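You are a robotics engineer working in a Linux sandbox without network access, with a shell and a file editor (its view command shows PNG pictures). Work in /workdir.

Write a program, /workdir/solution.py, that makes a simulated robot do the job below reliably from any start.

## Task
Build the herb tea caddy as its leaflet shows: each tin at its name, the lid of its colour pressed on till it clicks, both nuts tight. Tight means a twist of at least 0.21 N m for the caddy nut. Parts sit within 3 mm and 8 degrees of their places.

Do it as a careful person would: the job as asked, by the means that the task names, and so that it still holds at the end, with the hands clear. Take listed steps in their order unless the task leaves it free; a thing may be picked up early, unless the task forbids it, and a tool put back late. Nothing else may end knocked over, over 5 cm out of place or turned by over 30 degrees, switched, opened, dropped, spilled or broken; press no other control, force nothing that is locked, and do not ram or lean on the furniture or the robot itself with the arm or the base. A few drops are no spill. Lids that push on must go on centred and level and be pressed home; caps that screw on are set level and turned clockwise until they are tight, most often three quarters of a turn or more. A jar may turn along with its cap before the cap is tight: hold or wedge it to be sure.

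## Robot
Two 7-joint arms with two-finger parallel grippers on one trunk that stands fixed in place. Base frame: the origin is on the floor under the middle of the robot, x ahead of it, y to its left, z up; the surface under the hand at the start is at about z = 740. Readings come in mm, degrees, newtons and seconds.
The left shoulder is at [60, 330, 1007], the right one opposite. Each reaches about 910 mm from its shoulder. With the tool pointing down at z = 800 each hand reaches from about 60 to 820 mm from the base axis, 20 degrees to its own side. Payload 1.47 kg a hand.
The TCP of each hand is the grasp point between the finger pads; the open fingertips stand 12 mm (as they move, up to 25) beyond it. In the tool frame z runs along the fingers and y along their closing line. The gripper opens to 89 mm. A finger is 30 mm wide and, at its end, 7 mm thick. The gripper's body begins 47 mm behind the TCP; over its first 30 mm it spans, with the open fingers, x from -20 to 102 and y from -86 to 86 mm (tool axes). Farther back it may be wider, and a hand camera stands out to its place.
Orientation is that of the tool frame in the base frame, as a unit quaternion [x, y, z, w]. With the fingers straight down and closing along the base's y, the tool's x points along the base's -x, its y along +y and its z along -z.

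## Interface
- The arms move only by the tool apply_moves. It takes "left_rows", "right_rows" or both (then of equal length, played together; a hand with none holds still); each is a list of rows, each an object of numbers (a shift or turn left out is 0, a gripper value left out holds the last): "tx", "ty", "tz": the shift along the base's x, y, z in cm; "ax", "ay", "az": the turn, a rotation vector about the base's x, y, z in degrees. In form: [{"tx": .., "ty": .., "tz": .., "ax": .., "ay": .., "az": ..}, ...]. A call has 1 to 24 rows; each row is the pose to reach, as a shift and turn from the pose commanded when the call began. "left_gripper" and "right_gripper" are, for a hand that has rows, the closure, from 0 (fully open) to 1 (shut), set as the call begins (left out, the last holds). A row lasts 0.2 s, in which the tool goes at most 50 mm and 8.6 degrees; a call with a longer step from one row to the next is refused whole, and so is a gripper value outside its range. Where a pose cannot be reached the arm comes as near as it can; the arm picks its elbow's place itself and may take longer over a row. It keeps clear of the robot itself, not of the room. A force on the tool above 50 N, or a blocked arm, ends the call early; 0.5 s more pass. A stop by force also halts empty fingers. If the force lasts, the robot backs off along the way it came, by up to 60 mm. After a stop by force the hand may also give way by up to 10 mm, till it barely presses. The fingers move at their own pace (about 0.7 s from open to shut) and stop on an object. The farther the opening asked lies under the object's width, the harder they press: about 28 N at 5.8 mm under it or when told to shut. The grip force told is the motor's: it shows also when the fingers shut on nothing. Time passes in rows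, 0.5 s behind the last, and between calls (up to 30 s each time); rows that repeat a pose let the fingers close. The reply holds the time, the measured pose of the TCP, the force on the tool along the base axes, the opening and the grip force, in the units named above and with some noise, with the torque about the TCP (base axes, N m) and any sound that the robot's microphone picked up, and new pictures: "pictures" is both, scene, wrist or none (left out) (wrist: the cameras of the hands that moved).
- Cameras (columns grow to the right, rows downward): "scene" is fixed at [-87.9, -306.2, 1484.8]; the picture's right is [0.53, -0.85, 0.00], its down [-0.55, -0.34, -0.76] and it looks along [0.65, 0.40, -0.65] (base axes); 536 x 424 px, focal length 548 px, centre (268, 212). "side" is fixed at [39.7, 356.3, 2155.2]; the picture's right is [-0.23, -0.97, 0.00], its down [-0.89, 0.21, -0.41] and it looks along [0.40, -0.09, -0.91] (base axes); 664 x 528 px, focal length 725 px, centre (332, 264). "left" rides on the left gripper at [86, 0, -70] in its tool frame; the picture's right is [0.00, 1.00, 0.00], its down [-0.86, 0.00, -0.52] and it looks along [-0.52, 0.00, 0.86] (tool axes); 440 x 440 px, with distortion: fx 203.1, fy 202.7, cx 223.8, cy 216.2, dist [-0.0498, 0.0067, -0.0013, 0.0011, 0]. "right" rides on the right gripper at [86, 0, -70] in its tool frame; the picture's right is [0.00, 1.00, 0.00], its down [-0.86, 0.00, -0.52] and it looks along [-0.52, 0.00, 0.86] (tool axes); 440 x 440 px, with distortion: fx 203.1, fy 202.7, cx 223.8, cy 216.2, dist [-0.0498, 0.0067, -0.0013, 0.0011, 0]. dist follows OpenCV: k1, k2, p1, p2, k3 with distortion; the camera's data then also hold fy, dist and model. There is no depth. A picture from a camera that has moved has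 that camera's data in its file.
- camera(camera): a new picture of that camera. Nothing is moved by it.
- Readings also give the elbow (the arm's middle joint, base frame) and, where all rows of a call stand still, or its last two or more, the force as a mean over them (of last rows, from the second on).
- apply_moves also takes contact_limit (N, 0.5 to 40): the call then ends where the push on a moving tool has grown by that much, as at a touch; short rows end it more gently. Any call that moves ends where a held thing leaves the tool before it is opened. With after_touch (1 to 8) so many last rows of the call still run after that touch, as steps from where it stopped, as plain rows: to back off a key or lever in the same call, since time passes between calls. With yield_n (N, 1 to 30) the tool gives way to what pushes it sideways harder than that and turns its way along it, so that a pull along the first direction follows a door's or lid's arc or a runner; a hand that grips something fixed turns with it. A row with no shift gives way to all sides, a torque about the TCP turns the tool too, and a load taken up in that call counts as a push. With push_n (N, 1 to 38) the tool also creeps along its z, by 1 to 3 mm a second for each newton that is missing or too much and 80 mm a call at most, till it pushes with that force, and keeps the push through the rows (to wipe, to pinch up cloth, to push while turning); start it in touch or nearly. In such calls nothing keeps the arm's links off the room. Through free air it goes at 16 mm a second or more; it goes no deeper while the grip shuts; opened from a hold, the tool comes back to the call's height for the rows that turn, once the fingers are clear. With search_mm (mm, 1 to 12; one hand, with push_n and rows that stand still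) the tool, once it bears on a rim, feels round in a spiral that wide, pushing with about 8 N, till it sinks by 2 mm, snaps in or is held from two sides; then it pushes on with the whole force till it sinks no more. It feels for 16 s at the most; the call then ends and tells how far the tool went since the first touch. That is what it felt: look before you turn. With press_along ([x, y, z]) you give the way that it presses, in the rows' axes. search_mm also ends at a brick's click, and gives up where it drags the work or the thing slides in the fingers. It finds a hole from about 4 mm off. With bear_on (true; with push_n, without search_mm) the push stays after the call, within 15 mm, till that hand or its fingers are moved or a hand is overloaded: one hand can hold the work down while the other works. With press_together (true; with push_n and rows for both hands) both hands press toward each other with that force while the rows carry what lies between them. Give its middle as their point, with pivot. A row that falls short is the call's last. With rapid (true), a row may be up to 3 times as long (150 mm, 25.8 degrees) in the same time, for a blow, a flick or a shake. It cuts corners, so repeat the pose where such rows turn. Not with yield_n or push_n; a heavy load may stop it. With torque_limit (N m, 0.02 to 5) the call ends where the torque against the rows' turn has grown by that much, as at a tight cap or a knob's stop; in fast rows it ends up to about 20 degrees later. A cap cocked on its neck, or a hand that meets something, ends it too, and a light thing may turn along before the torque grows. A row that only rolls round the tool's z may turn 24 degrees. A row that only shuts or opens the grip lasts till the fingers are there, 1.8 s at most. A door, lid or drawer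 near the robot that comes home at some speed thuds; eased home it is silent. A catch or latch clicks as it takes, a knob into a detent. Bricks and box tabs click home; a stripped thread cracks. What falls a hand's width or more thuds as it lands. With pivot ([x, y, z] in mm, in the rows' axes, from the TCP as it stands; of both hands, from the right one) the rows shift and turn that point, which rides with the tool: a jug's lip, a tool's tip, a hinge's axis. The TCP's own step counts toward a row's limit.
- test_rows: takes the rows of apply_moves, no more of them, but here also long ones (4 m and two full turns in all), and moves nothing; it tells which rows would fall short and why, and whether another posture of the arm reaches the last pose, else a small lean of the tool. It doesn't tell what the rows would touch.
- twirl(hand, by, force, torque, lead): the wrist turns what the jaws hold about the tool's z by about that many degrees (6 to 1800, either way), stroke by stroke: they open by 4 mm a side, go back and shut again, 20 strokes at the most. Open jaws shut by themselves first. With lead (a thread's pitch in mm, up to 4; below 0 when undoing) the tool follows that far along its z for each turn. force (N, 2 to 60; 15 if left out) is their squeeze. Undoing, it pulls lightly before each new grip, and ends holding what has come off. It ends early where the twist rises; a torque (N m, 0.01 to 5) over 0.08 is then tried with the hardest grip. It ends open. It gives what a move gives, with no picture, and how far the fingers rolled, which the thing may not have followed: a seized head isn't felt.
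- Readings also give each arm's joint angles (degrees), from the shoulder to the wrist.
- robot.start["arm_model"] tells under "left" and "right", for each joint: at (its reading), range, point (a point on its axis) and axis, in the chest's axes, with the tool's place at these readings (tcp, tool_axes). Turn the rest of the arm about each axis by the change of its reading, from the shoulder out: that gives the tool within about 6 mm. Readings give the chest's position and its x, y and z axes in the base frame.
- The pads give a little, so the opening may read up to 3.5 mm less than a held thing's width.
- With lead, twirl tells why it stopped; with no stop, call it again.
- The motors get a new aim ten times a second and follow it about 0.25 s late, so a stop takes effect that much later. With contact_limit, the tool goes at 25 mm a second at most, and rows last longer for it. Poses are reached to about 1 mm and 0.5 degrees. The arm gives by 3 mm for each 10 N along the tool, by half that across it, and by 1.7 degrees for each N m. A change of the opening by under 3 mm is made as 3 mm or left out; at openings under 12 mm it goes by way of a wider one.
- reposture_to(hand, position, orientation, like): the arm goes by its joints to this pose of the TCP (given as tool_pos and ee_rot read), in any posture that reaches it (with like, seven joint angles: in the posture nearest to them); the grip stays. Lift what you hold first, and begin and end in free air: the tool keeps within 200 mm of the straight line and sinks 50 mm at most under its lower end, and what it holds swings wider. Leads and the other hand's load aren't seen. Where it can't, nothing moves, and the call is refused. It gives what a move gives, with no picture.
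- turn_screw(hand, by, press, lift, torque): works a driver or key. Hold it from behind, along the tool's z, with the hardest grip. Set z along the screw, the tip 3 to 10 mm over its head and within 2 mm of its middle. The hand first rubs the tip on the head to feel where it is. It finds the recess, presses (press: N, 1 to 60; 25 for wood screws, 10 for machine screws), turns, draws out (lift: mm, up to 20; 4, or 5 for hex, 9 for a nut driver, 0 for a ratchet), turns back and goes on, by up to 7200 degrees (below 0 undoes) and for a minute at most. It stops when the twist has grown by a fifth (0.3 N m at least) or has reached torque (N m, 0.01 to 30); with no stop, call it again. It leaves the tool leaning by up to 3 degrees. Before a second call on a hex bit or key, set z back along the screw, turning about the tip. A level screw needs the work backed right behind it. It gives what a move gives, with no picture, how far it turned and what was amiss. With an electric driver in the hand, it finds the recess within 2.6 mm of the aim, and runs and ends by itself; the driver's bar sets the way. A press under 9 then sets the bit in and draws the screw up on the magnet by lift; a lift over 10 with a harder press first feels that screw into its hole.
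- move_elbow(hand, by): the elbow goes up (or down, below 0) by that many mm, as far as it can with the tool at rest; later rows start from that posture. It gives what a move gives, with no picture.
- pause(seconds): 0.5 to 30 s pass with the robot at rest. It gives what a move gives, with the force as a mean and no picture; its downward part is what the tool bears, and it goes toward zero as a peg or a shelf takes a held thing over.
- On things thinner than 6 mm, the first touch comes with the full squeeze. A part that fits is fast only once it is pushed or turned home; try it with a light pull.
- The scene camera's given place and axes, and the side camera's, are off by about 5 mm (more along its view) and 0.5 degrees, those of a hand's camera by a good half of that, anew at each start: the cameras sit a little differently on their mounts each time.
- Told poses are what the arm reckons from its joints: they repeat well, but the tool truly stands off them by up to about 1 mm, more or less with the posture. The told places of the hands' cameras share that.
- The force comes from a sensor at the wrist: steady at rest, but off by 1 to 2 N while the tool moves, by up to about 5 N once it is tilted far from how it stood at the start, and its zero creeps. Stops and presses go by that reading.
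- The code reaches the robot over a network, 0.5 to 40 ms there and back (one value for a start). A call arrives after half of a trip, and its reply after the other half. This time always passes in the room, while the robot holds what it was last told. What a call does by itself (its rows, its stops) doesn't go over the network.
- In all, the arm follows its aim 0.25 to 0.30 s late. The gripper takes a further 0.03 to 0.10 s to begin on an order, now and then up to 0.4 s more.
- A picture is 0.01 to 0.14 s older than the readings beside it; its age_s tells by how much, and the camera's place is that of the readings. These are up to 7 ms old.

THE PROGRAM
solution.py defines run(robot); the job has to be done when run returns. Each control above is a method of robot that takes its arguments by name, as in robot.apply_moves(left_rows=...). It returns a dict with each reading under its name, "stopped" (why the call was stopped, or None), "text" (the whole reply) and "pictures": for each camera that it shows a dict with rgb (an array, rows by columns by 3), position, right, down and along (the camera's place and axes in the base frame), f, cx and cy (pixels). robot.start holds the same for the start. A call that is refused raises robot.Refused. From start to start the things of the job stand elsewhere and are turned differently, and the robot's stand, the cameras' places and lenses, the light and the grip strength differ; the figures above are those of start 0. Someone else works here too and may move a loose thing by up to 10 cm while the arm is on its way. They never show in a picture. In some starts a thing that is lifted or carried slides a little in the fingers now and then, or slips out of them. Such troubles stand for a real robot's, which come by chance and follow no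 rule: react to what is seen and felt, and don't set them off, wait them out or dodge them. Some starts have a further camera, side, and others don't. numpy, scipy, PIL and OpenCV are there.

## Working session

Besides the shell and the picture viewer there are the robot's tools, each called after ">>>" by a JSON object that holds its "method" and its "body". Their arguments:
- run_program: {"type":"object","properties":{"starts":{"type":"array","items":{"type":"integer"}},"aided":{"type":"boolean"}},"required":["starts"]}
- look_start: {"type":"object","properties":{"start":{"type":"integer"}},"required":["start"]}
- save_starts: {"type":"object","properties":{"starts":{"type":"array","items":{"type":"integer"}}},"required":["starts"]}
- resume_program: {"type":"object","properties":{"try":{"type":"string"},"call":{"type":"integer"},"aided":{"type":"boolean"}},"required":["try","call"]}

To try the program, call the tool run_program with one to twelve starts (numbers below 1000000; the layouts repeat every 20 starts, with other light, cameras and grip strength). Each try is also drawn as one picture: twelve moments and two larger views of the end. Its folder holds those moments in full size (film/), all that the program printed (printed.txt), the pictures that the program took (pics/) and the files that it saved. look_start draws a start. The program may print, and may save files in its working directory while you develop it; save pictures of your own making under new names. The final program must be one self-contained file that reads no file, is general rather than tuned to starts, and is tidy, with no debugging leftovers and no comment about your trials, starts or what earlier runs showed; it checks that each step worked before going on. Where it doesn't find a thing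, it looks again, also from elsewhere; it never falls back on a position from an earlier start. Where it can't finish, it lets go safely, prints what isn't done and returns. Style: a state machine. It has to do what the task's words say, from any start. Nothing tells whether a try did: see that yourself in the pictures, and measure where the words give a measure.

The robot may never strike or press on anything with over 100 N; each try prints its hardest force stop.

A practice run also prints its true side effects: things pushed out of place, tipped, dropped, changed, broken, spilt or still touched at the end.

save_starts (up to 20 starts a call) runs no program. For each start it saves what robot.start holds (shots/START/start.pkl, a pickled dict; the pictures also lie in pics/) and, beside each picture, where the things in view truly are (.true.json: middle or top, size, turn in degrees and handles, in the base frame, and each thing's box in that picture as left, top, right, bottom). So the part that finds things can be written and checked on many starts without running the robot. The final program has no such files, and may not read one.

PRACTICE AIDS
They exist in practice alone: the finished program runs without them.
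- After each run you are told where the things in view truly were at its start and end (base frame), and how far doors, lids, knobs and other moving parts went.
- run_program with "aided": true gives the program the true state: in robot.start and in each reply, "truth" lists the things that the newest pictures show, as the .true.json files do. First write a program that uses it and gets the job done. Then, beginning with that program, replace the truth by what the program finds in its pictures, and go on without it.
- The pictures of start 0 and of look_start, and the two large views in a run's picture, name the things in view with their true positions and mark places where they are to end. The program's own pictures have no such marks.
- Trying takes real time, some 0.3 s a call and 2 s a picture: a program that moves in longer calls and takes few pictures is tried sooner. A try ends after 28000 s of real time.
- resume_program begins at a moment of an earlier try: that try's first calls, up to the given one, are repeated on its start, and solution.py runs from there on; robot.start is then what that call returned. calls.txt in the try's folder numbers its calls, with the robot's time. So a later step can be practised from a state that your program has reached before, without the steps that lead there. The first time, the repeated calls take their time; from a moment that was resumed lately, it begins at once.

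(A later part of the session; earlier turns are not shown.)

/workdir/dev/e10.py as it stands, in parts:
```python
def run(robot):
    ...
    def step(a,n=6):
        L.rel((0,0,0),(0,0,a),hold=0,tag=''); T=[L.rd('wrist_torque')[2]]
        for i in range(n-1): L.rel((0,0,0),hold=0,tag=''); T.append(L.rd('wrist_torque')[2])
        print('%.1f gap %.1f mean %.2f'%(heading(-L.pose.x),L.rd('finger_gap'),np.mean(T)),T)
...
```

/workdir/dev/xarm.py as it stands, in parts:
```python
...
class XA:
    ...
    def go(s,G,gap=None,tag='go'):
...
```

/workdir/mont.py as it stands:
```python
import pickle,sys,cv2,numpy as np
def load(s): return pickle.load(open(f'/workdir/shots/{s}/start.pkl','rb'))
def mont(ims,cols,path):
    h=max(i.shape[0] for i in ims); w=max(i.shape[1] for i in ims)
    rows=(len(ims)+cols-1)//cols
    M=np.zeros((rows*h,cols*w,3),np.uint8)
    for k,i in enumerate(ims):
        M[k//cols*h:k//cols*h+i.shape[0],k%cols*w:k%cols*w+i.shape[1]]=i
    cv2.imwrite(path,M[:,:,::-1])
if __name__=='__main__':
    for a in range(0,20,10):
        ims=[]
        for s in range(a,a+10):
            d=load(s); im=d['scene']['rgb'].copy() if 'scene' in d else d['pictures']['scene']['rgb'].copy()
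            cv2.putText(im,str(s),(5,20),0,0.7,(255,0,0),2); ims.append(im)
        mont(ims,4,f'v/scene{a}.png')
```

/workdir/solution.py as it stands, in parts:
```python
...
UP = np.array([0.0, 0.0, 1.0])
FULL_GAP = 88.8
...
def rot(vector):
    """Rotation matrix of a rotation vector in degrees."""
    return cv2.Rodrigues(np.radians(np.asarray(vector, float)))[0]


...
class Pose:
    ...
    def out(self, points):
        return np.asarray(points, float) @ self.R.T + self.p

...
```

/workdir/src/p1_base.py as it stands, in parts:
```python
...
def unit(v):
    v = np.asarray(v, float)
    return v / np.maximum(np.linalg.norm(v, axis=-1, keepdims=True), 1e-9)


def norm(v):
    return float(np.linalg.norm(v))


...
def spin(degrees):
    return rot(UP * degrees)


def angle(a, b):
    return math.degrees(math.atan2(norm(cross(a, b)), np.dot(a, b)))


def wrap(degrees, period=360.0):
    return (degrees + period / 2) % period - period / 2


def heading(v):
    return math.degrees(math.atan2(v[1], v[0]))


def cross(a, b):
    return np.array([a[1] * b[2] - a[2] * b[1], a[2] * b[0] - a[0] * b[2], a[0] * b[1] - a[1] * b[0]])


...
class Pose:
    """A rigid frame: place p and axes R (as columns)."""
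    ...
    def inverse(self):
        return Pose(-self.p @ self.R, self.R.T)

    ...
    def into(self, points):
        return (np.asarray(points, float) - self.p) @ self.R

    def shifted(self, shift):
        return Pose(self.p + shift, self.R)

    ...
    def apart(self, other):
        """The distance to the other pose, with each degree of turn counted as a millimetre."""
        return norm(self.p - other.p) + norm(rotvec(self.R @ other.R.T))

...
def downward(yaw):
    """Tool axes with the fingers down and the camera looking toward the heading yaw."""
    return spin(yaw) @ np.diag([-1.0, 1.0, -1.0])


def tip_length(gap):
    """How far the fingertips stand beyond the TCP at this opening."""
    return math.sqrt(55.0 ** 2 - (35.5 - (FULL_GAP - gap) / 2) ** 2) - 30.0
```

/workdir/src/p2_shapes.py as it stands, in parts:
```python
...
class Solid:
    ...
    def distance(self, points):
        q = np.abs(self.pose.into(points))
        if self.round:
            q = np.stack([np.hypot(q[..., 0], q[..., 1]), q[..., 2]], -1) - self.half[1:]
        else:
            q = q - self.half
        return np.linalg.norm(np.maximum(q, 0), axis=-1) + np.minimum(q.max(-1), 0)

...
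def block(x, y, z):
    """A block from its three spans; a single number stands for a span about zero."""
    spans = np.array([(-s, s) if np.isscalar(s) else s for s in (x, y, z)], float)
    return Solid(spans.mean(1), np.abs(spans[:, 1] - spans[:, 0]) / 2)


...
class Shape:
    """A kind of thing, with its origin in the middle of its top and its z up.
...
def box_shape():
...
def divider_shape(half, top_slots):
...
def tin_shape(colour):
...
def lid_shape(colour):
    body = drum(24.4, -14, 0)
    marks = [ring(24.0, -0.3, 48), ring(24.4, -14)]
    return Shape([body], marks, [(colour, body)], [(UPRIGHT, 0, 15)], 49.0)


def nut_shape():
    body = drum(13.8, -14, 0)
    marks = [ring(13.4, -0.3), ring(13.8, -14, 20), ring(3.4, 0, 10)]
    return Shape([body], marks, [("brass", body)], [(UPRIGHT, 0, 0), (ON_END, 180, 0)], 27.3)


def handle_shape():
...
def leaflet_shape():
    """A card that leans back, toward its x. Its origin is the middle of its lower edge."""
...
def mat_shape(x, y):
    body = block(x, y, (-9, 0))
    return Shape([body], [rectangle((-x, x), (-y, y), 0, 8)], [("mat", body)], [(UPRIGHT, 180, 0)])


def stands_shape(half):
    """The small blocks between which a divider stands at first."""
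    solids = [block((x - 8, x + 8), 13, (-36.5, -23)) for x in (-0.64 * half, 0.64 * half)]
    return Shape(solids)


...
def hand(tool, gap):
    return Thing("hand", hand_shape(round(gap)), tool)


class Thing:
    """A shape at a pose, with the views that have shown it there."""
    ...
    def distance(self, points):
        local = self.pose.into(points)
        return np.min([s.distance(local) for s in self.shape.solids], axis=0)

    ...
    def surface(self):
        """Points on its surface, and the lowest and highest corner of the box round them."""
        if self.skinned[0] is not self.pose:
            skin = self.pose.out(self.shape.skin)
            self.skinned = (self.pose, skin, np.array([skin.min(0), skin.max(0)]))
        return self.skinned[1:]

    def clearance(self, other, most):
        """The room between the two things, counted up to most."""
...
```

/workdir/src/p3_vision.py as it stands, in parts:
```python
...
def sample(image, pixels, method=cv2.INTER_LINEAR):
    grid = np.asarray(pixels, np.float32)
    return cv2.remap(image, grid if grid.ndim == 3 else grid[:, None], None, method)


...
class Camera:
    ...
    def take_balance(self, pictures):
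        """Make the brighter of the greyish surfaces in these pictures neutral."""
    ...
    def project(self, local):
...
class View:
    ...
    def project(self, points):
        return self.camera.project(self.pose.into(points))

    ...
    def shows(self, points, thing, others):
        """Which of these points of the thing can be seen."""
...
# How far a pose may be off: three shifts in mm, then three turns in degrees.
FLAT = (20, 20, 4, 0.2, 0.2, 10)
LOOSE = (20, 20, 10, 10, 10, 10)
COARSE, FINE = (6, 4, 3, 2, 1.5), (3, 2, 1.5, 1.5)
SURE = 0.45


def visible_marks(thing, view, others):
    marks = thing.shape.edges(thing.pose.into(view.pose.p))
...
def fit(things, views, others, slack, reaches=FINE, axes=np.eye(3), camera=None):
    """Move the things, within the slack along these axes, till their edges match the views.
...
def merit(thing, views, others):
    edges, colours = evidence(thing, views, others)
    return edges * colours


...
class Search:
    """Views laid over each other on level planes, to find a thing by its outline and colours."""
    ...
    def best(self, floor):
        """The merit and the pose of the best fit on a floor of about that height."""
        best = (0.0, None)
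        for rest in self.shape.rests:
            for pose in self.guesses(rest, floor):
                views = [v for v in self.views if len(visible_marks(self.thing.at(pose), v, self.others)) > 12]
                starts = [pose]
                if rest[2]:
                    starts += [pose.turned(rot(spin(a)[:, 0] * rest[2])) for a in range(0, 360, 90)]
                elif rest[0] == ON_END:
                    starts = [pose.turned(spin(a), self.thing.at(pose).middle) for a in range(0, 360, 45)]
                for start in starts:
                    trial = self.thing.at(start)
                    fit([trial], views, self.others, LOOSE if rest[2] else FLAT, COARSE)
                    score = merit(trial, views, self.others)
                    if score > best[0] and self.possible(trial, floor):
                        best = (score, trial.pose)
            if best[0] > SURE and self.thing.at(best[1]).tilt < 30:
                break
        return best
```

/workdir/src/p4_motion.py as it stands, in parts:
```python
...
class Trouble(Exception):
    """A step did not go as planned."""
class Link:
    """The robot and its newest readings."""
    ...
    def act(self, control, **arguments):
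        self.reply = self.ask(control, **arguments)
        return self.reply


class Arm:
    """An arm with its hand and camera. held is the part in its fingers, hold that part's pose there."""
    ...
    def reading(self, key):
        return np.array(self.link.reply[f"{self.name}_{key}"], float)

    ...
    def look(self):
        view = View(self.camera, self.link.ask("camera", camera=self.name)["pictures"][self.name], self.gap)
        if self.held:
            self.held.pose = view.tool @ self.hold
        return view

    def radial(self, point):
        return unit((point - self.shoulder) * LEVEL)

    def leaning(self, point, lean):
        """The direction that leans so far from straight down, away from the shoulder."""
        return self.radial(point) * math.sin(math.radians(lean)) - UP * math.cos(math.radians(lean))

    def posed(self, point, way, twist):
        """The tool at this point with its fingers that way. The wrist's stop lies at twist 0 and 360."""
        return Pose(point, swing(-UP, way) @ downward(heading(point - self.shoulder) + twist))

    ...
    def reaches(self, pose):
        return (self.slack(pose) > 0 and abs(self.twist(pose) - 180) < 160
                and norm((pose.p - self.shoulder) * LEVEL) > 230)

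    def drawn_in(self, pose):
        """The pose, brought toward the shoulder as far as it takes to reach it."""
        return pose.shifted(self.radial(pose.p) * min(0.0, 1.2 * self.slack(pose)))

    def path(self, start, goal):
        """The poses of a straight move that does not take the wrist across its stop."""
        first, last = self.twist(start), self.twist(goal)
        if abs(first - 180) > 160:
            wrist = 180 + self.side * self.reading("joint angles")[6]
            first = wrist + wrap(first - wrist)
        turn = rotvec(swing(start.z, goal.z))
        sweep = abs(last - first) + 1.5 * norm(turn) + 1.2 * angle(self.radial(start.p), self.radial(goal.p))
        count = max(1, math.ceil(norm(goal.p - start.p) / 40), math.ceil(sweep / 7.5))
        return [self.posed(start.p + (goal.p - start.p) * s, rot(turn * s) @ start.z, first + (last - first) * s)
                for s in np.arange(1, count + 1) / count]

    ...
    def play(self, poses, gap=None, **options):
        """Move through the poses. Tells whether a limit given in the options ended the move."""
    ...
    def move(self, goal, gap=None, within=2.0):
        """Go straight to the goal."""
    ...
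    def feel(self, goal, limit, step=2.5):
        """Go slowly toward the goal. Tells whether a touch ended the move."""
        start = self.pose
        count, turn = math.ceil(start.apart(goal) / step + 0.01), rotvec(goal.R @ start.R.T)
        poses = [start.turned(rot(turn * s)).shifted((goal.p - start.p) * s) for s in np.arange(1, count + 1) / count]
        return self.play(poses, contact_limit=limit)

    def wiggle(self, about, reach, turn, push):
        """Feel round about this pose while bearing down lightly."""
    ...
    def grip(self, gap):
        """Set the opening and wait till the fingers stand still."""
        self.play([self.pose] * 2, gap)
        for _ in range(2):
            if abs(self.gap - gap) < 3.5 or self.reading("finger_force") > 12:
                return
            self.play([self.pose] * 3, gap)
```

```bash
cd /workdir && sed -i 's/abs(self.twist(pose) - 180) < 160/abs(self.twist(pose) - 180) < 150/; s/if abs(first - 180) > 160:/if abs(first - 180) > 150:/' src/p4_motion.py && cat > src/p5_plan.py <<'E'


# ---------------------------------------------------------------- the parts and the scene

TABLE = 740.0
AREA = ((330, -560), (1000, 860))
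MARGIN = 15.0
APPROACH = 70.0
STROKE = 27.0


@dataclass(frozen=True)
class Handling:
    """How a kind of part is taken and put in. Lengths are in mm, angles in degrees, forces in N."""

    depth: float                    # of the fingertips below its top
    release: float                  # the opening beyond its width when it is let go
    hover: float                    # above its place, for the last look
    touch: float                    # the push that counts as a touch
    wiggle: tuple                   # shift, turn and push with which it feels its way in
    spins: tuple = (0, 180)         # the turns in which it fits its place
    leans: tuple = (0, -8, 8)       # of the fingers about their closing line
    rolls: tuple = (0,)             # of the fingers about its length
    offsets: tuple = (0,)           # of the fingers along its length


ANY_SPIN = tuple(range(0, 360, 15))
ROLLS = (0, -7, 7, -14, 14, -21, 21)
LONG_DIVIDER = Handling(18, 12, 60, 4, (1.4, 0.6, 3), rolls=ROLLS, offsets=(0, -57, 57))
CROSS_DIVIDER = Handling(18, 12, 60, 4, (1.4, 0.6, 3), rolls=ROLLS, offsets=(-26, 26))
TIN = Handling(19, 5.5, 70, 3, (2.0, 0.0, 2), spins=ANY_SPIN)
LID = Handling(11, 5, 34, 2.5, (1.5, 0.0, 1.5), spins=ANY_SPIN)
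HANDLE = Handling(18, 16, 38, 3, (1.4, 0.5, 3), rolls=ROLLS, offsets=(0, -15, 15))
NUT = Handling(10.4, 7, 26, 3, (1.2, 0.0, 2), leans=(0,))
LID_SET, LID_HOME = 7.3, 6.2
NUT_HOME, NUT_TRAVEL = FOOT_TOP + 14, 6.0


class Part(Thing):
    """place is where it belongs and seat where it has been put, both in the box's frame."""

    def __init__(self, name, shape, handling, place, tin=None):
        super().__init__(name, shape)
        self.handling, self.place, self.tin = handling, place, tin
        self.seat = None
        self.done = False
        self.troubles = 0
        self.shunned = []


def leaflet_parts():
    """The parts in the order of the leaflet."""
    parts = [Part("long divider", divider_shape(89.5, (-30, 30)), LONG_DIVIDER, Pose())]
    parts += [Part(f"{which} cross divider", divider_shape(59.5, ()), CROSS_DIVIDER, Pose((x, 0, 0), spin(90)))
              for which, x in (("first", 30), ("second", -30))]
    tins = {colour: Part(f"{colour} tin", tin_shape(colour), TIN, Pose((*cell, 60 - BOX_DEPTH)))
            for colour, cell in CELLS.items()}
    parts += tins.values()
    parts += [Part(f"{colour} lid", lid_shape(colour), LID, tin.place.shifted(UP * LID_SET), tin)
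              for colour, tin in tins.items()]
    parts.append(Part("handle", handle_shape(), HANDLE, Pose((0, 0, FOOT_TOP + 76))))
    parts += [Part(f"{which} nut", nut_shape(), NUT, Pose((x, 0, NUT_HOME + NUT_TRAVEL)))
              for which, x in (("first", STUD_X), ("second", -STUD_X))]
    return parts


class Scene:
    """What is known of the things on the table."""

    def __init__(self):
        self.box = Thing("box", box_shape())
        self.leaflet = Thing("leaflet", leaflet_shape())
        self.mats = [Thing("mat", mat_shape(160, 139)), Thing("mat", mat_shape(158, 128))]
        self.table = Thing("table", Shape([block(2000, 2000, (-400, 0))]), Pose(UP * TABLE))
        self.stands = []
        self.parts = leaflet_parts()

    def of_kind(self, *kinds):
        return [part for part in self.parts if any(part.handling is kind for kind in kinds)]

    def others(self, thing=None):
        """The things that may hide this one."""
        return [t for t in (self.box, self.leaflet, *self.parts) if t.pose and t is not thing]

    def obstacles(self, thing=None):
        return self.others(thing) + [t for t in (self.table, *self.mats, *self.stands) if t.pose]

    def find(self, thing, views, area=AREA):
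        """Search the views for the thing. Tells whether it is there."""
        floor = TABLE + (6 if thing.shape.width else 0)
        others = self.others(thing) + [mat for mat in self.mats if thing in self.mats and mat.pose]
        score, pose = Search(thing, views, others, *area).best(floor)
        if score > FOUND:
            thing.pose, thing.views = pose, list(views)
        return score > FOUND

    def refit(self, thing, views, slack, starts=(), axes=np.eye(3)):
        """Fit the thing anew, from other starts if need be. Tells whether the last view shows it."""
        others, best = self.others(thing), (0.0, None)
        for start in (thing.pose, *starts):
            trial = thing.at(start)
            fit([trial], views, others, slack, COARSE, axes)
            best = max(best, (merit(trial, views[-1:], others), trial.pose), key=lambda b: b[0])
            if best[0] > SURE:
                break
        if best[0] > FOUND:
            thing.pose = best[1]
        return best[0] > FOUND

    def track_box(self, views):
        """Follow the box, with all that sits in it. Tells whether it is about where it was."""
        pose = self.box.pose
        starts = [pose.shifted(spin(a)[:, 0] * 6) for a in range(0, 360, 90)]
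        starts += [pose.turned(spin(3 * s)) for s in SIGNS]
        seen = self.refit(self.box, views, SLIDING, starts)
        self.carry_along()
        return seen

    def carry_along(self):
        for part in self.parts:
            if part.seat:
                part.pose = self.box.pose @ part.seat

    def target(self, part):
        """Where the part has to go. A lid goes onto its tin as that stands."""
        if part.tin:
            return self.box.pose @ Pose(part.tin.seat.p * LEVEL + UP * part.place.p[2])
        return self.box.pose @ part.place

    def rooms(self, movers, obstacles, most):
        return np.array([min(mover.clearance(thing, most) for mover in movers) for thing in obstacles])

    def crowding(self, movers, part):
        """A cost that grows as the movers come near things other than the part."""
        rooms = self.rooms(movers, self.obstacles(part), 8.0)
        if rooms.min() < -1:
            return math.inf
        return float(((8 - rooms) ** 2).sum() / 4 + 40 * np.maximum(0, 1.5 - rooms).sum())

    def route(self, arm, goal, gap):
        """The poses of the lowest way to the goal that keeps the hand and its load clear."""
        start, obstacles = arm.pose, self.obstacles(arm.held)

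        def movers(tool):
            return [hand(tool, gap)] + ([arm.held.at(tool @ arm.hold)] if arm.held else [])

        def room(tool):
            return self.rooms(movers(tool), obstacles, MARGIN).min()

        def raised(tool, level):
            return arm.drawn_in(tool.shifted(UP * max(0, level - min(m.bottom for m in movers(tool)))))

        ends = [(tool, room(tool)) for tool in (start, goal)]
        for height in (84, 115, 155, 210, 290):
            stops = [start, raised(start, TABLE + height), raised(goal, TABLE + height), goal]
            poses = [pose for a, b in itertools.pairwise(stops) if a.apart(b) > 1 for pose in arm.path(a, b) + [b]]
            halves = [Pose((a.p + b.p) / 2, b.R) for a, b in itertools.pairwise(poses) if norm(a.p - b.p) > 20]
            if all(room(tool) > min(MARGIN, *(at + 0.15 * tool.apart(end) for end, at in ends)) - 1.5
                   for tool in poses + halves):
                return poses
        raise Trouble("there is no clear way")


# ---------------------------------------------------------------- planning grips and moves

@dataclass
class Plan:
    """How to move a part. With a spot it is only brought there, to be taken anew."""

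    arm: Arm
    grip: Pose      # the tool in the part's frame
    gap: float      # the opening on the way to the part
    spot: Pose = None


def centred(hold):
    """A part's pose in the tool's frame once the fingers have shut on it."""
    z = unit(hold.z * [1, 0, 1])
    y = np.array([0, math.copysign(1, hold.y[1]), 0])
    return Pose(hold.p * [1, 0, 1], np.array([cross(y, z), y, z]).T)


def grip_at(part, depth, beyond, lean, offset=0.0, roll=0.0):
    """The tool in the part's frame, with the fingertips so far beyond a point at that depth."""
    axes = rot((roll, 0, 0)) @ rot((0, lean, 0)) @ downward(0)
    return Pose(np.array([offset, 0, -depth]) + axes[:, 2] * (beyond - tip_length(part.shape.width)), axes)


def top_grip(part, lean, offset=0.0, roll=0.0):
    beyond = 6 - 15 * abs(math.tan(math.radians(lean)))
    return grip_at(part, part.handling.depth - 6, beyond, lean, offset, roll)


def all_round(part, grip):
    return [Pose(R=spin(yaw)) @ grip for yaw in (ANY_SPIN if part.shape.round else (0, 180))]


def strain(arm, tool):
    """A cost that grows toward the ends of the arm's reach and of the wrist's twist."""
    if not (arm.reaches(tool) and arm.reaches(tool.shifted(UP * APPROACH))):
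        return math.inf
    return (abs(arm.twist(tool) - 180) / 75) ** 3 + max(0, 12 - arm.slack(tool)) / 2


class Planner:
    def __init__(self, scene, worker, helper):
        self.scene, self.worker, self.helper = scene, worker, helper

    def plan(self, part):
        plan = self.direct(part) or (self.relay(part) if part.shape.round else None)
        if not plan:
            raise Trouble(f"there is no way to take the {part.name}")
        return plan

    def best_grip(self, part, choices):
        """The cheapest of these (cost, arm, grip) that finds room at the part."""
        rated = []
        for cost, arm, grip in choices:
            tool = part.pose @ grip
            cost += strain(arm, tool) + 25 * sum(tool.apart(tried) < 25 for tried in part.shunned)
            rated += [(cost + extra, arm, grip, part.shape.width + more) for more, extra in ((20, 0), (12, 6), (7, 16))]
        best, least = None, math.inf
        for cost, arm, grip, gap in sorted(rated, key=lambda r: r[0]):
            if cost >= least:
                break
            tool = part.pose @ grip
            hands = [hand(tool, part.shape.width)] + [hand(tool.shifted(-tool.z * back), gap) for back in (0, 30)]
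            cost += self.scene.crowding(hands, part)
            if cost < least:
                best, least = Plan(arm, grip, gap), cost
        return best

    def setting(self, arm, part, hold, target, spins):
        """The cheapest way to set the held part on the target: its cost and the turn of the part."""
        best = (math.inf, None)
        for turn in spins:
            tool = target.turned(spin(turn)) @ hold.inverse()
            swings = [tool.turned(spin(s * STROKE)) for s in SIGNS] if part.handling is NUT else []
            cost = max(strain(arm, pose) for pose in [tool, *swings])
            cost += norm(tool.z * LEVEL) * angle(tool.z * LEVEL, arm.radial(tool.p)) / 10
            if cost < best[0]:
                cost += self.scene.crowding([hand(tool, part.shape.width + part.handling.release)], part)
                best = min(best, (cost, turn), key=lambda b: b[0])
        return best

    def direct(self, part):
        """A grip with which the working arm can put the part into the box."""
        way, choices = part.handling, []
        if part.tilt > 30:
            return None
        for lean, offset in itertools.product(way.leans, way.offsets):
            hold = top_grip(part, lean, offset).inverse()
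            cost = self.setting(self.worker, part, hold, self.scene.target(part), way.spins)[0]
            cost += abs(lean) + abs(offset) / 4
            choices += [(cost + 1.5 * abs(roll), self.worker, grip) for roll in way.rolls
                        for grip in all_round(part, top_grip(part, lean, offset, roll))]
        return self.best_grip(part, choices)

    def relay_grips(self, part, leans):
        if part.handling is TIN:
            grips = [(lean ** 2 / 100 + extra, grip_at(part, depth, 8, lean * s)) for lean in leans for s in SIGNS
                     for depth, extra in ((28, 0), (15, 8))]
        else:
            grips = [(lean ** 2 / 30, top_grip(part, lean * s)) for lean in leans if lean < 20 for s in SIGNS]
        return [(cost + angle((part.pose @ turned).z, -UP) ** 2 / 100, arm, turned)
                for cost, grip in grips for turned in all_round(part, grip) for arm in (self.worker, self.helper)]

    def relay(self, part):
        """Stand the part where the working arm can take it, or else lay it where that can be done."""
        for leans, rest in ((range(0, 57, 8), UPRIGHT), (range(64, 129, 8), ON_END)):
            choices = self.relay_grips(part, leans)
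            for _ in range(2):
                plan = self.best_grip(part, choices)
                if not plan:
                    break
                plan.spot = self.spot(plan.arm, part, plan.grip.inverse(), rest)
                if plan.spot:
                    return plan
                choices = [choice for choice in choices if choice[1] is not plan.arm]
        return None

    def free_ground(self, part, radius):
        """Level and free places between the mats' outer edges, and the room round each."""
        scene = self.scene
        bounds = np.vstack([t.surface()[1] for t in (scene.box, *scene.mats) if t.pose])
        low, high = bounds.min(0)[:2] + radius + 10, bounds.max(0)[:2] - radius
        places = np.array([(x, y, TABLE) for x in np.arange(low[0], high[0], 12)
                           for y in np.arange(low[1], high[1], 12)])
        level = np.ones(len(places), bool)
        for mat in (mat for mat in scene.mats if mat.pose):
            outside = (np.abs(mat.pose.into(places)[:, :2]) - mat.shape.solids[0].half[:2]).max(1)
            level &= np.abs(outside) > radius + 10
            places[outside < 0, 2] += mat.shape.height
        places = places[level]
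        rooms = [t.distance(places + UP * z) for t in scene.others(part) + scene.stands for z in (8, 40)]
        return places, np.min(rooms, axis=0) - radius

    def spot(self, arm, part, hold, rest):
        """A pose in which this arm can set the part down, handy for the next grip."""
        places, rooms = self.free_ground(part, 25 if rest == UPRIGHT else 38)
        taker = self.worker if rest == UPRIGHT else arm
        far = np.linalg.norm((places - taker.shoulder) * LEVEL, axis=1)
        costs = (2 * np.maximum(0, far - (650 if rest == UPRIGHT else 560)) + 3 * np.maximum(0, 45 - rooms)
                 + 0.05 * np.linalg.norm(places - part.pose.p, axis=1)
                 + np.maximum(0, np.linalg.norm((places - arm.shoulder) * LEVEL, axis=1) - 650) / 2)
        usable = np.flatnonzero((rooms > 8) & (far < 700))
        for place in places[usable[np.argsort(costs[usable])[:150]]]:
            lie = part.at(Pose(R=spin(heading(arm.shoulder - place)) @ rot(rest)))
            pose = lie.pose.shifted(place - lie.middle * LEVEL - UP * lie.bottom)
            if rest == UPRIGHT:
                turn = self.setting(arm, part, hold, pose, ANY_SPIN)[1]
                if turn is not None:
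                    return pose.turned(spin(turn))
            else:
                poses = [pose @ Pose(R=spin(turn)) for turn in (0, 180)]
                cost, pose = min(((self.setting(arm, part, hold, p, (0,))[0], p) for p in poses), key=lambda b: b[0])
                if cost < math.inf and (pose @ hold.inverse()).z[2] < 0:
                    return pose
        return None

    def box_in_reach(self, box):
        points = box.out([(s * STUD_X, 0, 45) for s in SIGNS] + [(*cell, 45) for cell in CELLS.values()])
        return all(self.worker.slack(Pose(p + UP * APPROACH, downward(0))) > 3 for p in points)

    def box_shift(self):
        """The least move of the box that brings all its places within the working arm's reach."""
        scene = self.scene
        box, inward = scene.box.pose, -self.worker.radial(scene.box.pose.p)
        loose = [t for t in scene.obstacles(scene.box) if t is not scene.table and not getattr(t, "seat", None)]
        least = min(4.0, scene.rooms([scene.box], loose, 4.0).min()) - 0.5
        moves = itertools.product(range(10, 150, 5), range(-60, 61, 20), (0, -8, 8, -16, 16))
        for far, side, turn in sorted(moves, key=lambda m: m[0] + abs(m[1]) / 20 + abs(m[2])):
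            shift = spin(side) @ inward
            way = [box.turned(spin(turn * s)).shifted(shift * far * s) for s in (0.25, 0.5, 0.75, 1)]
            if (self.box_in_reach(way[-1].shifted(-inward * 5))
                    and scene.rooms([scene.box.at(pose) for pose in way], loose, 4.0).min() > least):
                return way[-1]
        raise Trouble("the box is out of reach and has no room to be moved")
E
cat > src/p6_job.py <<'E'


# ---------------------------------------------------------------- the job

# Where the cameras stand for a look over the table, as the left arm takes them; mirrored for the right.
LOOKOUTS = {"left": ((500, 570, 1080), (660, 580, 1110), (540, 420, 1100), (640, 280, 1130),
                     (480, 230, 1080), (560, 80, 1110)),
            "right": ((470, -10, 1080), (660, -30, 1130), (560, -140, 1080), (680, -230, 1110),
                      (470, -280, 1080))}
MOST_TROUBLES = 8
HARDEST_PRESS = 45.0
TIGHT = 0.3


class Job:
    """The state machine. Each state does one step, checks it and returns the next state."""

    def __init__(self, robot):
        self.link = Link(robot)
        self.left, self.right = Arm(self.link, "left"), Arm(self.link, "right")
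        self.scene = Scene()
        self.planner = Planner(self.scene, self.left, self.right)
        self.arm, self.part, self.plan = self.left, self.scene.parts[0], None
        self.turn = 0
        self.surveyed = self.inspected = False
        self.last_seen = None

    def run(self, state):
        while state:
            try:
                state = state()
            except Trouble as trouble:
                print(f"{self.part.name}: {trouble}")
                self.part.troubles += 1
                if self.part.troubles > MOST_TROUBLES + 2:
                    break
                state = self.recover if self.part.troubles <= MOST_TROUBLES else self.give_up
        missing = [part.name for part in self.scene.parts if not part.done]
        print("Not done: " + ", ".join(missing) if missing else "The caddy is built.")

    # ------------------------------------------------------------ moves and looks that states share

    def travel(self, goal, gap=None):
        arm = self.arm
        arm.play(self.scene.route(arm, goal, max(arm.gap, gap or 0)), gap)
        if arm.pose.apart(goal) > 3:
            arm.move(goal)

    def park(self):
        self.travel(self.arm.posed(np.array([300.0, 520.0 * self.arm.side, 1060.0]), -UP, 180))

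    def use(self, arm):
        if arm is not self.arm:
            self.park()
            self.arm = arm

    def look_at(self, point, height, twist):
        """A view from about that height, with the tool pointing at the point."""
        arm = self.arm
        for lean in range(0, 41, 8):
            way = arm.leaning(point, lean)
            tool = arm.posed(point - way * height, way, twist)
            if arm.slack(tool) > 0:
                break
        self.travel(arm.drawn_in(tool), None if arm.held else FULL_GAP)
        return arm.look()

    def look_over_table(self, shift=(0, 0, 0)):
        views = {}
        for arm in (self.right, self.left):
            self.use(arm)
            for lens in np.add(LOOKOUTS[arm.name], shift):
                tool = arm.posed(lens, arm.leaning(lens, 31), 180)
                self.travel(arm.drawn_in(tool.shifted(-tool.R @ arm.camera.mount.p)), FULL_GAP)
                views.setdefault(arm, []).append(arm.look())
            if not self.surveyed:
                arm.camera.take_balance([view.rgb for view in views[arm]])
        return views[self.right] + views[self.left]

    def follow_box(self, view):
        """Keep track of the box. Tells whether it was still about where it had been."""
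        scene = self.scene
        if scene.track_box([view]):
            return True
        print("The box is not where it was.")
        centre = scene.box.pose.p
        seats = [part for part in scene.parts if part.seat]
        for height in (230, 300):
            views = [self.look_at(centre, height, twist) for twist in (80, 180, 280)]
            for part in seats:
                part.pose = None
            found = scene.find(scene.box, views, (centre[:2] - 300, centre[:2] + 300))
            scene.carry_along()
            if found and scene.track_box(views):
                return False
        raise Trouble("the box is not to be seen")

    def goal(self):
        """The tool's pose with the held part in its place."""
        target = self.plan.spot or self.scene.target(self.part).turned(spin(self.turn))
        return target @ self.arm.hold.inverse()

    # ------------------------------------------------------------ states

    def survey(self):
        """Find all things, and find out how the cameras sit on the hands."""
        scene = self.scene
        views = self.look_over_table((0, 15 * self.part.troubles, 10 * self.part.troubles))
        if not scene.find(scene.box, views):
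            raise Trouble("the box is not to be seen")
        scene.find(scene.leaflet, views)
        close = [self.look_at(scene.box.pose.p, 125, twist) for twist in (180, 290, 60)]
        own = [view for view in views if view.camera is self.left.camera] + close
        for reaches in ((8, 6, 4, 3), FINE, FINE):
            fit([scene.box], own, [], STANDING, reaches, camera=self.left.camera)
        lids = [lid for lid in scene.of_kind(LID) if scene.find(lid, views)]
        for reaches in (COARSE, FINE):
            fit([scene.box] + lids, views + close, [], LOOSE, reaches, camera=self.right.camera)
        fit([scene.box], own, [], STANDING)
        for lid in lids:
            lid.pose = None
        for thing in scene.of_kind(LID) + scene.of_kind(TIN, HANDLE, LONG_DIVIDER, CROSS_DIVIDER, NUT) + scene.mats:
            scene.find(thing, views + close)
        scene.stands = [Thing("stands", stands_shape(part.shape.solids[0].half[0]), part.pose)
                        for part in scene.of_kind(LONG_DIVIDER, CROSS_DIVIDER) if part.pose]
        self.surveyed = True
        return self.choose

    def choose(self):
        """Take up the leaflet's next part."""
        left_over = [part for part in self.scene.parts if not part.done]
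        if not left_over:
            return self.finish
        self.part = left_over[0]
        if not self.planner.box_in_reach(self.scene.box.pose):
            return self.fetch_box
        if self.part.handling is HANDLE and not self.inspected:
            return self.inspect
        return self.locate if self.part.pose else self.search

    def fetch_box(self):
        """Slide the box within reach by its nearer lug."""
        self.use(self.left)
        scene, arm = self.scene, self.arm
        grips = [Pose((s * 121, 0, tip_length(35) - 12), downward(yaw)) for s in SIGNS for yaw in (0, 180)]
        goal = self.planner.box_shift()
        grip = min(grips, key=lambda g: strain(arm, scene.box.pose @ g) + strain(arm, goal @ g))
        self.travel((scene.box.pose @ grip).shifted(UP * APPROACH), 60)
        if self.follow_box(arm.look()):
            tool = scene.box.pose @ grip
            if arm.feel(tool, 4, 4):
                raise Trouble("the fingers met something at the box")
            arm.grip(0)
            if abs(arm.gap - 35) > 5:
                raise Trouble("the fingers missed the box")
            arm.feel(goal @ grip, 25, 4)
            scene.box.pose = scene.box.pose.turned(spin(heading(arm.pose.x) - heading(tool.x)), tool.p)
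            scene.box.pose = scene.box.pose.shifted((arm.pose.p - tool.p) * LEVEL)
            scene.carry_along()
            arm.grip(60)
            arm.move(arm.pose.shifted(UP * APPROACH))
            self.follow_box(self.look_at(scene.box.pose.p, 125, arm.twist(arm.pose)))
        if not self.planner.box_in_reach(scene.box.pose):
            raise Trouble("the box is still out of reach")
        return self.choose

    def search(self):
        """Look for the part round where it last was, then all over the table."""
        scene, part = self.scene, self.part
        if part.pose:
            self.last_seen = part.middle
        part.pose = part.seat = None
        if self.last_seen is not None:
            centre = self.last_seen * LEVEL + UP * (TABLE + 20)
            self.use(min((self.left, self.right), key=lambda arm: norm(centre - arm.shoulder)))
            views = [self.look_at(centre, 220, twist) for twist in (70, 180, 290)]
            scene.track_box(views)
            if scene.find(part, views, (centre[:2] - 230, centre[:2] + 230)):
                return self.locate
        self.last_seen = None
        if scene.find(part, self.look_over_table((0, -20 * part.troubles, 10 * part.troubles))):
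            return self.locate
        raise Trouble("it is not to be seen")

    def locate(self):
        """Look at the part from close by and settle how to take it."""
        part = self.part
        for _ in range(3):
            self.plan = plan = self.planner.plan(part)
            self.use(plan.arm)
            before = part.pose
            tool = before @ plan.grip
            if part.tilt > 4 and len(part.views) > 3:
                twist = 180 + wrap(self.arm.twist(tool) - 90, 200)
                part.views = part.views + [self.look_at(part.middle, 120, twist)]
            self.travel(tool.shifted(-tool.z * APPROACH), plan.gap)
            if not self.sight(self.arm.look()):
                return self.search
            tool = part.pose @ plan.grip
            if part.pose.apart(before) < 5 and self.arm.reaches(tool):
                return self.pick
        return self.pick

    def sight(self, view):
        """Correct the loose part's pose by a new view. Tells whether it shows there."""
        part, scene = self.part, self.scene
        before, slack = part.pose, LOOSE if part.shape.round and part.tilt < 45 else RESTING
        if not scene.refit(part, part.views + [view], slack):
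            starts = [before.shifted(spin(a)[:, 0] * 7) for a in range(0, 360, 60)]
            if not scene.refit(part, [view], RESTING, starts):
                return False
            part.views = []
        part.views = part.views + [view]
        return True

    def pick(self):
        """Go down round the part, look once more, shut the fingers and lift."""
        arm, part, plan = self.arm, self.part, self.plan
        tool = part.pose @ plan.grip
        arm.move(tool.shifted(-tool.z * APPROACH))
        if arm.feel(tool, 4, 4) and arm.feel(tool, 4) and norm(arm.pose.p - tool.p) > 2:
            part.shunned.append(tool)
            raise Trouble("the fingers met something on the way down")
        if not self.sight(arm.look()):
            raise Trouble("it is not between the fingers")
        tool = part.pose @ plan.grip
        if norm(tool.p - arm.pose.p) > 1.5:
            arm.feel(Pose(tool.p, arm.pose.R), 4)
        hold = centred(arm.pose.inverse() @ part.pose @ Pose(R=spin(heading(-plan.grip.x) * part.shape.round)))
        arm.grip(0)
        if abs(arm.gap - part.shape.width) > 3:
            part.shunned.append(tool)
            raise Trouble(f"the fingers shut to {arm.gap:.0f} mm")
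        arm.held, arm.hold, part.seat, part.views = part, hold, None, []
        start = arm.pose
        arm.play([start.shifted(UP * z) for z in (4, 10, 20, 35, 52, APPROACH, APPROACH)])
        return self.aim

    def aim(self):
        """Hold the part over its place and measure how it sits in the fingers."""
        arm, part, scene = self.arm, self.part, self.scene
        hover = UP * (APPROACH if self.plan.spot else part.handling.hover)
        for _ in range(4):
            if not self.plan.spot:
                self.turn = self.planner.setting(arm, part, arm.hold, scene.target(part), part.handling.spins)[1]
                if self.turn is None:
                    return self.set_aside
            goal = self.goal()
            self.travel(goal.shifted(hover))
            view = arm.look()
            pivot = view.tool.out(UP * (tip_length(arm.gap) - 6))
            starts = [part.pose.turned(rot(view.tool.y * a), pivot).shifted(view.tool.z * z + view.tool.x * x)
                      for a in (0, -12, 12, -25, 25) for x, z in ((0, 0), (0, 5), (-5, 0), (5, 0))]
            slack = IN_HAND[:3] + (4,) + IN_HAND[4:] if part.handling is HANDLE else IN_HAND
            if not scene.refit(part, [view], slack, starts[1:], view.tool.R):
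                raise Trouble("it cannot be made out in the fingers")
            arm.hold = view.tool.inverse() @ part.pose
            if not self.plan.spot:
                if not self.follow_box(view):
                    continue
                if part.tin and scene.refit(part.tin, [view], SLIDING):
                    part.tin.seat = scene.box.pose.inverse() @ part.tin.pose
            if self.goal().apart(goal) < 5:
                return self.set_down if self.plan.spot else self.insert
        raise Trouble("it does not come to rest over its place")

    def set_aside(self):
        """Choose a spot for a part that sits too badly in the fingers to be put in."""
        self.plan.spot = self.planner.spot(self.arm, self.part, self.arm.hold, UPRIGHT)
        if not self.plan.spot:
            raise Trouble("there is no room to set it down")
        return self.aim

    def set_down(self):
        """Set the part on its spot and let go."""
        arm, goal = self.arm, self.goal()
        arm.move(goal.shifted(UP * 25))
        for _ in range(3):
            if not arm.feel(goal.shifted(-UP * 12), 3) or arm.pose.p[2] < goal.p[2] + 5:
                break
        else:
            raise Trouble("something is in the way on the spot")
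        self.let_go(self.plan.gap)
        self.part.views = [arm.look()]
        return self.locate if self.scene.refit(self.part, self.part.views, RESTING) else self.search

    def let_go(self, gap):
        arm = self.arm
        arm.held = None
        arm.grip(gap)
        start = arm.pose
        arm.play([start.shifted(-start.z * back) for back in (5, 12, 25, 45, APPROACH, APPROACH)])

    def insert(self):
        """Lower the part into its place, feeling round where it bears on an edge."""
        arm, way, goal = self.arm, self.part.handling, self.goal()
        arm.move(goal.shifted(UP * way.hover), within=1.0)
        for attempt in range(5):
            arm.feel(goal.shifted(-UP * 4), way.touch)
            if arm.pose.p[2] < goal.p[2] + 2.8:
                return self.tighten if way is NUT else self.release
            if attempt < 4:
                reach, turn, push = way.wiggle
                arm.wiggle(goal, reach * (1 + attempt / 4), turn, push)
        raise Trouble("it does not go in")

    def release(self):
        part = self.part
        seat = self.scene.box.pose.inverse() @ part.pose
        home = part.place.p[2] - (NUT_TRAVEL if part.handling is NUT else 0)
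        part.seat = Pose(seat.p * LEVEL + UP * home, spin(heading(seat.x)))
        self.let_go(part.shape.width + part.handling.release)
        return self.verify

    def verify(self):
        """See that the part sits in its place."""
        scene, part = self.scene, self.part
        self.arm.grip(FULL_GAP)
        view = self.arm.look()
        if not self.follow_box(view):
            view = self.look_at(part.pose.p, 90, 180)
        if not scene.refit(part, [view], SEATED):
            raise Trouble("it does not show in its place")
        part.seat, part.views = scene.box.pose.inverse() @ part.pose, [view]
        if norm((part.pose.p - scene.target(part).p) * LEVEL) > 2.2:
            raise Trouble("it sits off its place")
        if part.tin:
            return self.press
        part.done = True
        return self.choose

    def press(self):
        """Press the lid home with the shut fingertips."""
        arm, lid = self.arm, self.part
        top = self.scene.box.pose.out(lid.seat.p * LEVEL + UP * lid.place.p[2])
        tool = Pose(top + UP * tip_length(0), downward(heading(-arm.pose.x)))
        arm.move(tool.shifted(UP * 25), 0)
        arm.grip(0)
        rest = arm.reading("force")
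        arm.feel(tool.shifted(-UP * 6), 4)
        if abs(arm.pose.p[2] - tool.p[2]) > 3:
            raise Trouble("it does not lie level on its tin")
        snapped, push = False, 0.0
        while not snapped and push < HARDEST_PRESS - 2 and arm.pose.p[2] > tool.p[2] - 5:
            depth = min(2.5, (HARDEST_PRESS - push) / 4)
            arm.play([Pose(tool.p * LEVEL + UP * (arm.pose.p[2] - depth), tool.R)] * 2)
            snapped, push = "snap" in self.link.reply["text"], (arm.reading("force") - rest)[2]
        arm.move(tool.shifted(UP * 40), within=4)
        if not snapped:
            raise Trouble("it does not click")
        lid.seat = lid.seat.shifted(UP * (LID_HOME - LID_SET))
        lid.done = True
        return self.choose

    def inspect(self):
        """Before the handle covers them, see that all tins stand in the middle of their cells."""
        self.use(self.left)
        scene = self.scene
        views = [self.look_at(scene.box.pose.p, 150, twist) for twist in (100, 260)]
        if self.follow_box(views[-1]):
            scene.track_box(views)
            for lid in scene.of_kind(LID):
                scene.refit(lid, views, SEATED)
                lid.seat = scene.box.pose.inverse() @ lid.pose
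                print(lid.name, lid.seat.p - lid.place.p)
            self.inspected = True
        return self.choose

    def tighten(self):
        """Screw the nut down in short strokes that keep the fingers clear of the handle."""
        arm, nut = self.arm, self.part
        centre, gap = arm.pose, nut.shape.width + nut.handling.release
        rest = arm.reading("force")

        def arc(first, last, step=8.0):
            return [centre.turned(spin(a)) for a in np.linspace(first, last, 1 + math.ceil(abs(last - first) / step))]

        def regrip():
            now = wrap(heading(arm.pose.x) - heading(centre.x))
            arm.play(arc(now, now) * 2 + arc(now, STROKE), gap)
            arm.grip(0)
            if abs(arm.gap - nut.shape.width) > 3:
                raise Trouble("the fingers lost it")

        arm.play(arc(0, -STROKE, 5), push_n=4)
        arm.held = None
        for stroke in range(60):
            regrip()
            hard = arm.play(arc(STROKE, -STROKE) + arc(-STROKE, -STROKE), torque_limit=TIGHT)
            if hard or arm.reading("wrist_torque")[2] > 0.15:
                regrip()
                arm.play(arc(STROKE, -STROKE, 3))
                regrip()
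                reply = self.link.act("twirl", hand=arm.name, by=20, force=40, torque=TIGHT)
                if "rose to the torque" in reply["text"]:
                    nut.pose = self.scene.target(nut)
                    return self.release
            give = np.clip(0.08 * (arm.reading("force") - rest), -0.3, 0.3) * LEVEL
            centre = centre.shifted(give - UP * (2 * STROKE / 360) * (stroke < 42))
        raise Trouble("it does not get tight")

    def recover(self):
        """Get the hand clear after a trouble and go back to a state that looks afresh."""
        arm, part = self.arm, self.part
        if not self.surveyed:
            return self.survey
        if arm.held and abs(arm.gap - part.shape.width) < 4:
            arm.move(arm.drawn_in(arm.pose.shifted(UP * max(0, TABLE + 90 - part.bottom))), within=4)
            return self.aim
        dropped, arm.held = arm.held, None
        if arm.reading("finger_force") > 12:
            arm.grip(min(FULL_GAP, arm.gap + 8))
        back = max(0, TABLE + 100 - hand(arm.pose, arm.gap).bottom)
        arm.move(arm.drawn_in(arm.pose.shifted(-arm.pose.z * back)), within=4)
        part.seat = None
        return self.search if dropped or not part.pose else self.choose

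    def give_up(self):
        """Put down what the hand holds and leave."""
        arm = self.arm
        if arm.held:
            places, rooms = self.planner.free_ground(arm.held, 25)
            near = np.linalg.norm((places - arm.shoulder) * LEVEL, axis=1) < 660
            shift = places[np.argmax(rooms - 1000 * ~near)] - arm.held.middle * LEVEL - UP * arm.held.bottom
            tool = arm.pose.shifted(shift)
            self.travel(tool.shifted(UP * APPROACH))
            arm.feel(tool.shifted(-UP * 15), 4)
        self.let_go(min(FULL_GAP, arm.gap + 12))
        return self.finish

    def finish(self):
        self.park()


def run(robot):
    job = Job(robot)
    job.park()
    job.run(job.survey)
E
python - <<'E'
s=open('/workdir/src/p3_vision.py').read()
s=s.replace('''FLAT = (20, 20, 4, 0.2, 0.2, 10)
LOOSE = (20, 20, 10, 10, 10, 10)''','''LOOSE = (20, 20, 10, 10, 10, 10)
STANDING = (20, 20, 5, 0.1, 0.1, 10)
RESTING = (20, 20, 3, 0.5, 0.5, 10)
SEATED = (10, 10, 0.3, 0.3, 0.3, 3)
SLIDING = (20, 20, 0.02, 0.01, 0.01, 10)
IN_HAND = (4, 0.3, 3, 0.2, 8, 0.2)''')
s=s.replace("LOOSE if rest[2] else FLAT","LOOSE if rest[2] else RESTING if self.shape.width else STANDING")
s=s.replace("SURE = 0.45","# The merit from which a thing counts as found, and from which no other pose is tried.\nFOUND, SURE = 0.18, 0.42")
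open('/workdir/src/p3_vision.py','w').write(s)
E
cat > dev/t2.py <<'E'
exec(open('/workdir/dev/off.py').read())
for s in (19,6,8,1):
    V,c=survey(s); K=found(s)[:-2]
    for t in K:
        if t.name.split()[-1] not in('box','tin'): continue
        others=[o for o in K if o is not t]; sp={}
        for v in V:
            for colour,points in t.shape.spots:
                p=t.pose.out(points); p=p[v.shows(p,t,others)]
                if len(p): sp.setdefault(colour,[]).append(sample(v.colour(colour),v.project(p)))
        print(s,t.name,{k:round(float(np.vstack(x).mean()),2) for k,x in sp.items()})
E
export OMP_NUM_THREADS=1 OPENBLAS_NUM_THREADS=1; python dev/t2.py
```

```text
19 box {'wood': 0.86, 'purple': 0.34, 'blue': 0.4, 'green': 0.02, 'yellow': 0.7, 'pink': 0.79, 'orange': 0.95}
19 pink tin {'pink': 0.82, 'tinted': 0.92, 'plain': 0.48}
19 green tin {'green': 0.65, 'tinted': 0.78, 'plain': 0.78}
19 yellow tin {'yellow': 0.46, 'tinted': 0.98, 'plain': 0.11}
19 orange tin {'orange': 1.0, 'tinted': 0.54, 'plain': 0.63}
19 purple tin {'purple': 0.49, 'plain': 0.73, 'tinted': 0.73}
19 blue tin {'blue': 0.39, 'plain': 0.65, 'tinted': 0.34}
6 box {'wood': 0.86, 'yellow': 0.79, 'pink': 0.62, 'green': 0.0, 'purple': 0.22, 'blue': 0.35, 'orange': 1.0}
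6 pink tin {'pink': 0.69, 'tinted': 0.86, 'plain': 0.51}
6 green tin {'green': 0.39, 'tinted': 0.78, 'plain': 0.68}
6 yellow tin {'yellow': 0.26, 'tinted': 0.96, 'plain': 0.22}
6 orange tin {'orange': 0.65, 'tinted': 0.85, 'plain': 0.26}
6 purple tin {'purple': 0.45, 'tinted': 0.67, 'plain': 0.8}
6 blue tin {'blue': 0.39, 'plain': 0.6, 'tinted': 0.48}
8 box {'wood': 0.88, 'green': 0.03, 'yellow': 0.92, 'pink': 0.9, 'orange': 1.0, 'purple': 0.51, 'blue': 0.53}
8 pink tin {'pink': 0.77, 'tinted': 0.86, 'plain': 0.61}
8 green tin {'green': 0.61, 'plain': 0.86}
8 yellow tin {'yellow': 0.41, 'tinted': 0.95, 'plain': 0.21}
8 orange tin {'orange': 0.76, 'tinted': 0.84, 'plain': 0.36}
8 purple tin {'purple': 0.46, 'tinted': 0.65, 'plain': 0.82}
8 blue tin {'blue': 0.51, 'tinted': 0.85, 'plain': 0.74}
1 box {'wood': 0.88, 'orange': 1.0, 'purple': 0.15, 'blue': 0.36, 'yellow': 0.83, 'pink': 0.85, 'green': 0.0}
1 pink tin {'pink': 0.76, 'tinted': 0.92, 'plain': 0.4}
1 green tin {'green': 0.41, 'tinted': 0.77, 'plain': 0.9}
1 yellow tin {'yellow': 0.4, 'tinted': 0.97, 'plain': 0.18}
1 orange tin {'orange': 0.87, 'plain': 0.2, 'tinted': 1.0}
1 purple tin {'purple': 0.46, 'tinted': 0.7, 'plain': 0.76}
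1 blue tin {'blue': 0.66, 'tinted': 0.88, 'plain': 0.75}
```

```bash
cd /workdir && cat > dev/t2.py <<'E'
exec(open('/workdir/dev/off.py').read())
A={}
for s in (19,6,8,1,5,10,18,2):
    V,c=survey(s); K=found(s)[:-2]
    for t in K:
        if t.name.split()[-1] not in('box','tin') or t.tilt>40: continue
        others=[o for o in K if o is not t]
        for v in V:
            v.colour('pink')
            for colour,points in t.shape.spots:
                if colour not in CELLS: continue
                p=t.pose.out(points); p=p[v.shows(p,t,others)]
                if len(p): A.setdefault((t.name.split()[-1],colour),[]).append(np.hstack([sample(m,v.project(p),cv2.INTER_NEAREST) for m in v.maps['hsv']]))
for k,a in sorted(A.items()):
    a=np.vstack(a); a[:,0]=COLOURS[k[1]][0]+wrap(a[:,0]-COLOURS[k[1]][0])
    print(k,COLOURS[k[1]],'h',np.percentile(a[:,0],[10,30,50,70,90]).round(),'s',np.percentile(a[:,1]*100,[10,30,50,70,90]).round(),'v',np.percentile(a[:,2],[10,30,50,70,90]).round())
E
export OMP_NUM_THREADS=1 OPENBLAS_NUM_THREADS=1; python dev/t2.py
```

```text
('box', 'blue') (221, 19, 0.36, 1.1) h [220. 223. 228. 240. 316.] s [19. 26. 33. 46. 65.] v [134. 164. 185. 210. 240.]
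('box', 'green') (128, 30, 0.33, 1.1) h [ 46.  73.  89. 101. 116.] s [15. 19. 24. 31. 46.] v [137. 164. 186. 206. 233.]
('box', 'orange') (24, 14, 0.5, 1.1) h [24. 26. 28. 29. 32.] s [61. 65. 69. 72. 77.] v [160. 185. 205. 223. 245.]
('box', 'pink') (335, 24, 0.13, 0.85) h [332. 338. 343. 350. 368.] s [19. 24. 28. 32. 39.] v [172. 196. 212. 226. 246.]
('box', 'purple') (270, 22, 0.28, 1.1) h [275. 282. 289. 309. 346.] s [23. 27. 31. 33. 38.] v [132. 164. 183. 208. 235.]
('box', 'yellow') (54, 11, 0.42, 1.1) h [42. 47. 50. 52. 54.] s [57. 62. 65. 68. 73.] v [181. 204. 221. 236. 251.]
('tin', 'blue') (221, 19, 0.36, 1.1) h [214. 221. 224. 228. 234.] s [13. 36. 53. 68. 86.] v [29. 44. 57. 69. 96.]
('tin', 'green') (128, 30, 0.33, 1.1) h [ 99. 118. 122. 125. 133.] s [14. 27. 42. 61. 76.] v [25. 35. 44. 57. 79.]
('tin', 'orange') (24, 14, 0.5, 1.1) h [12. 15. 17. 18. 27.] s [24. 55. 69. 82. 92.] v [ 37.  56.  73.  91. 124.]
('tin', 'pink') (335, 24, 0.13, 0.85) h [345. 348. 351. 355. 368.] s [24. 37. 45. 53. 61.] v [ 41.  63.  82.  99. 128.]
('tin', 'purple') (270, 22, 0.28, 1.1) h [221. 254. 261. 266. 306.] s [10. 21. 36. 51. 76.] v [26. 38. 47. 58. 91.]
('tin', 'yellow') (54, 11, 0.42, 1.1) h [39. 42. 43. 44. 46.] s [32. 55. 68. 79. 91.] v [ 51.  79. 100. 120. 145.]
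```

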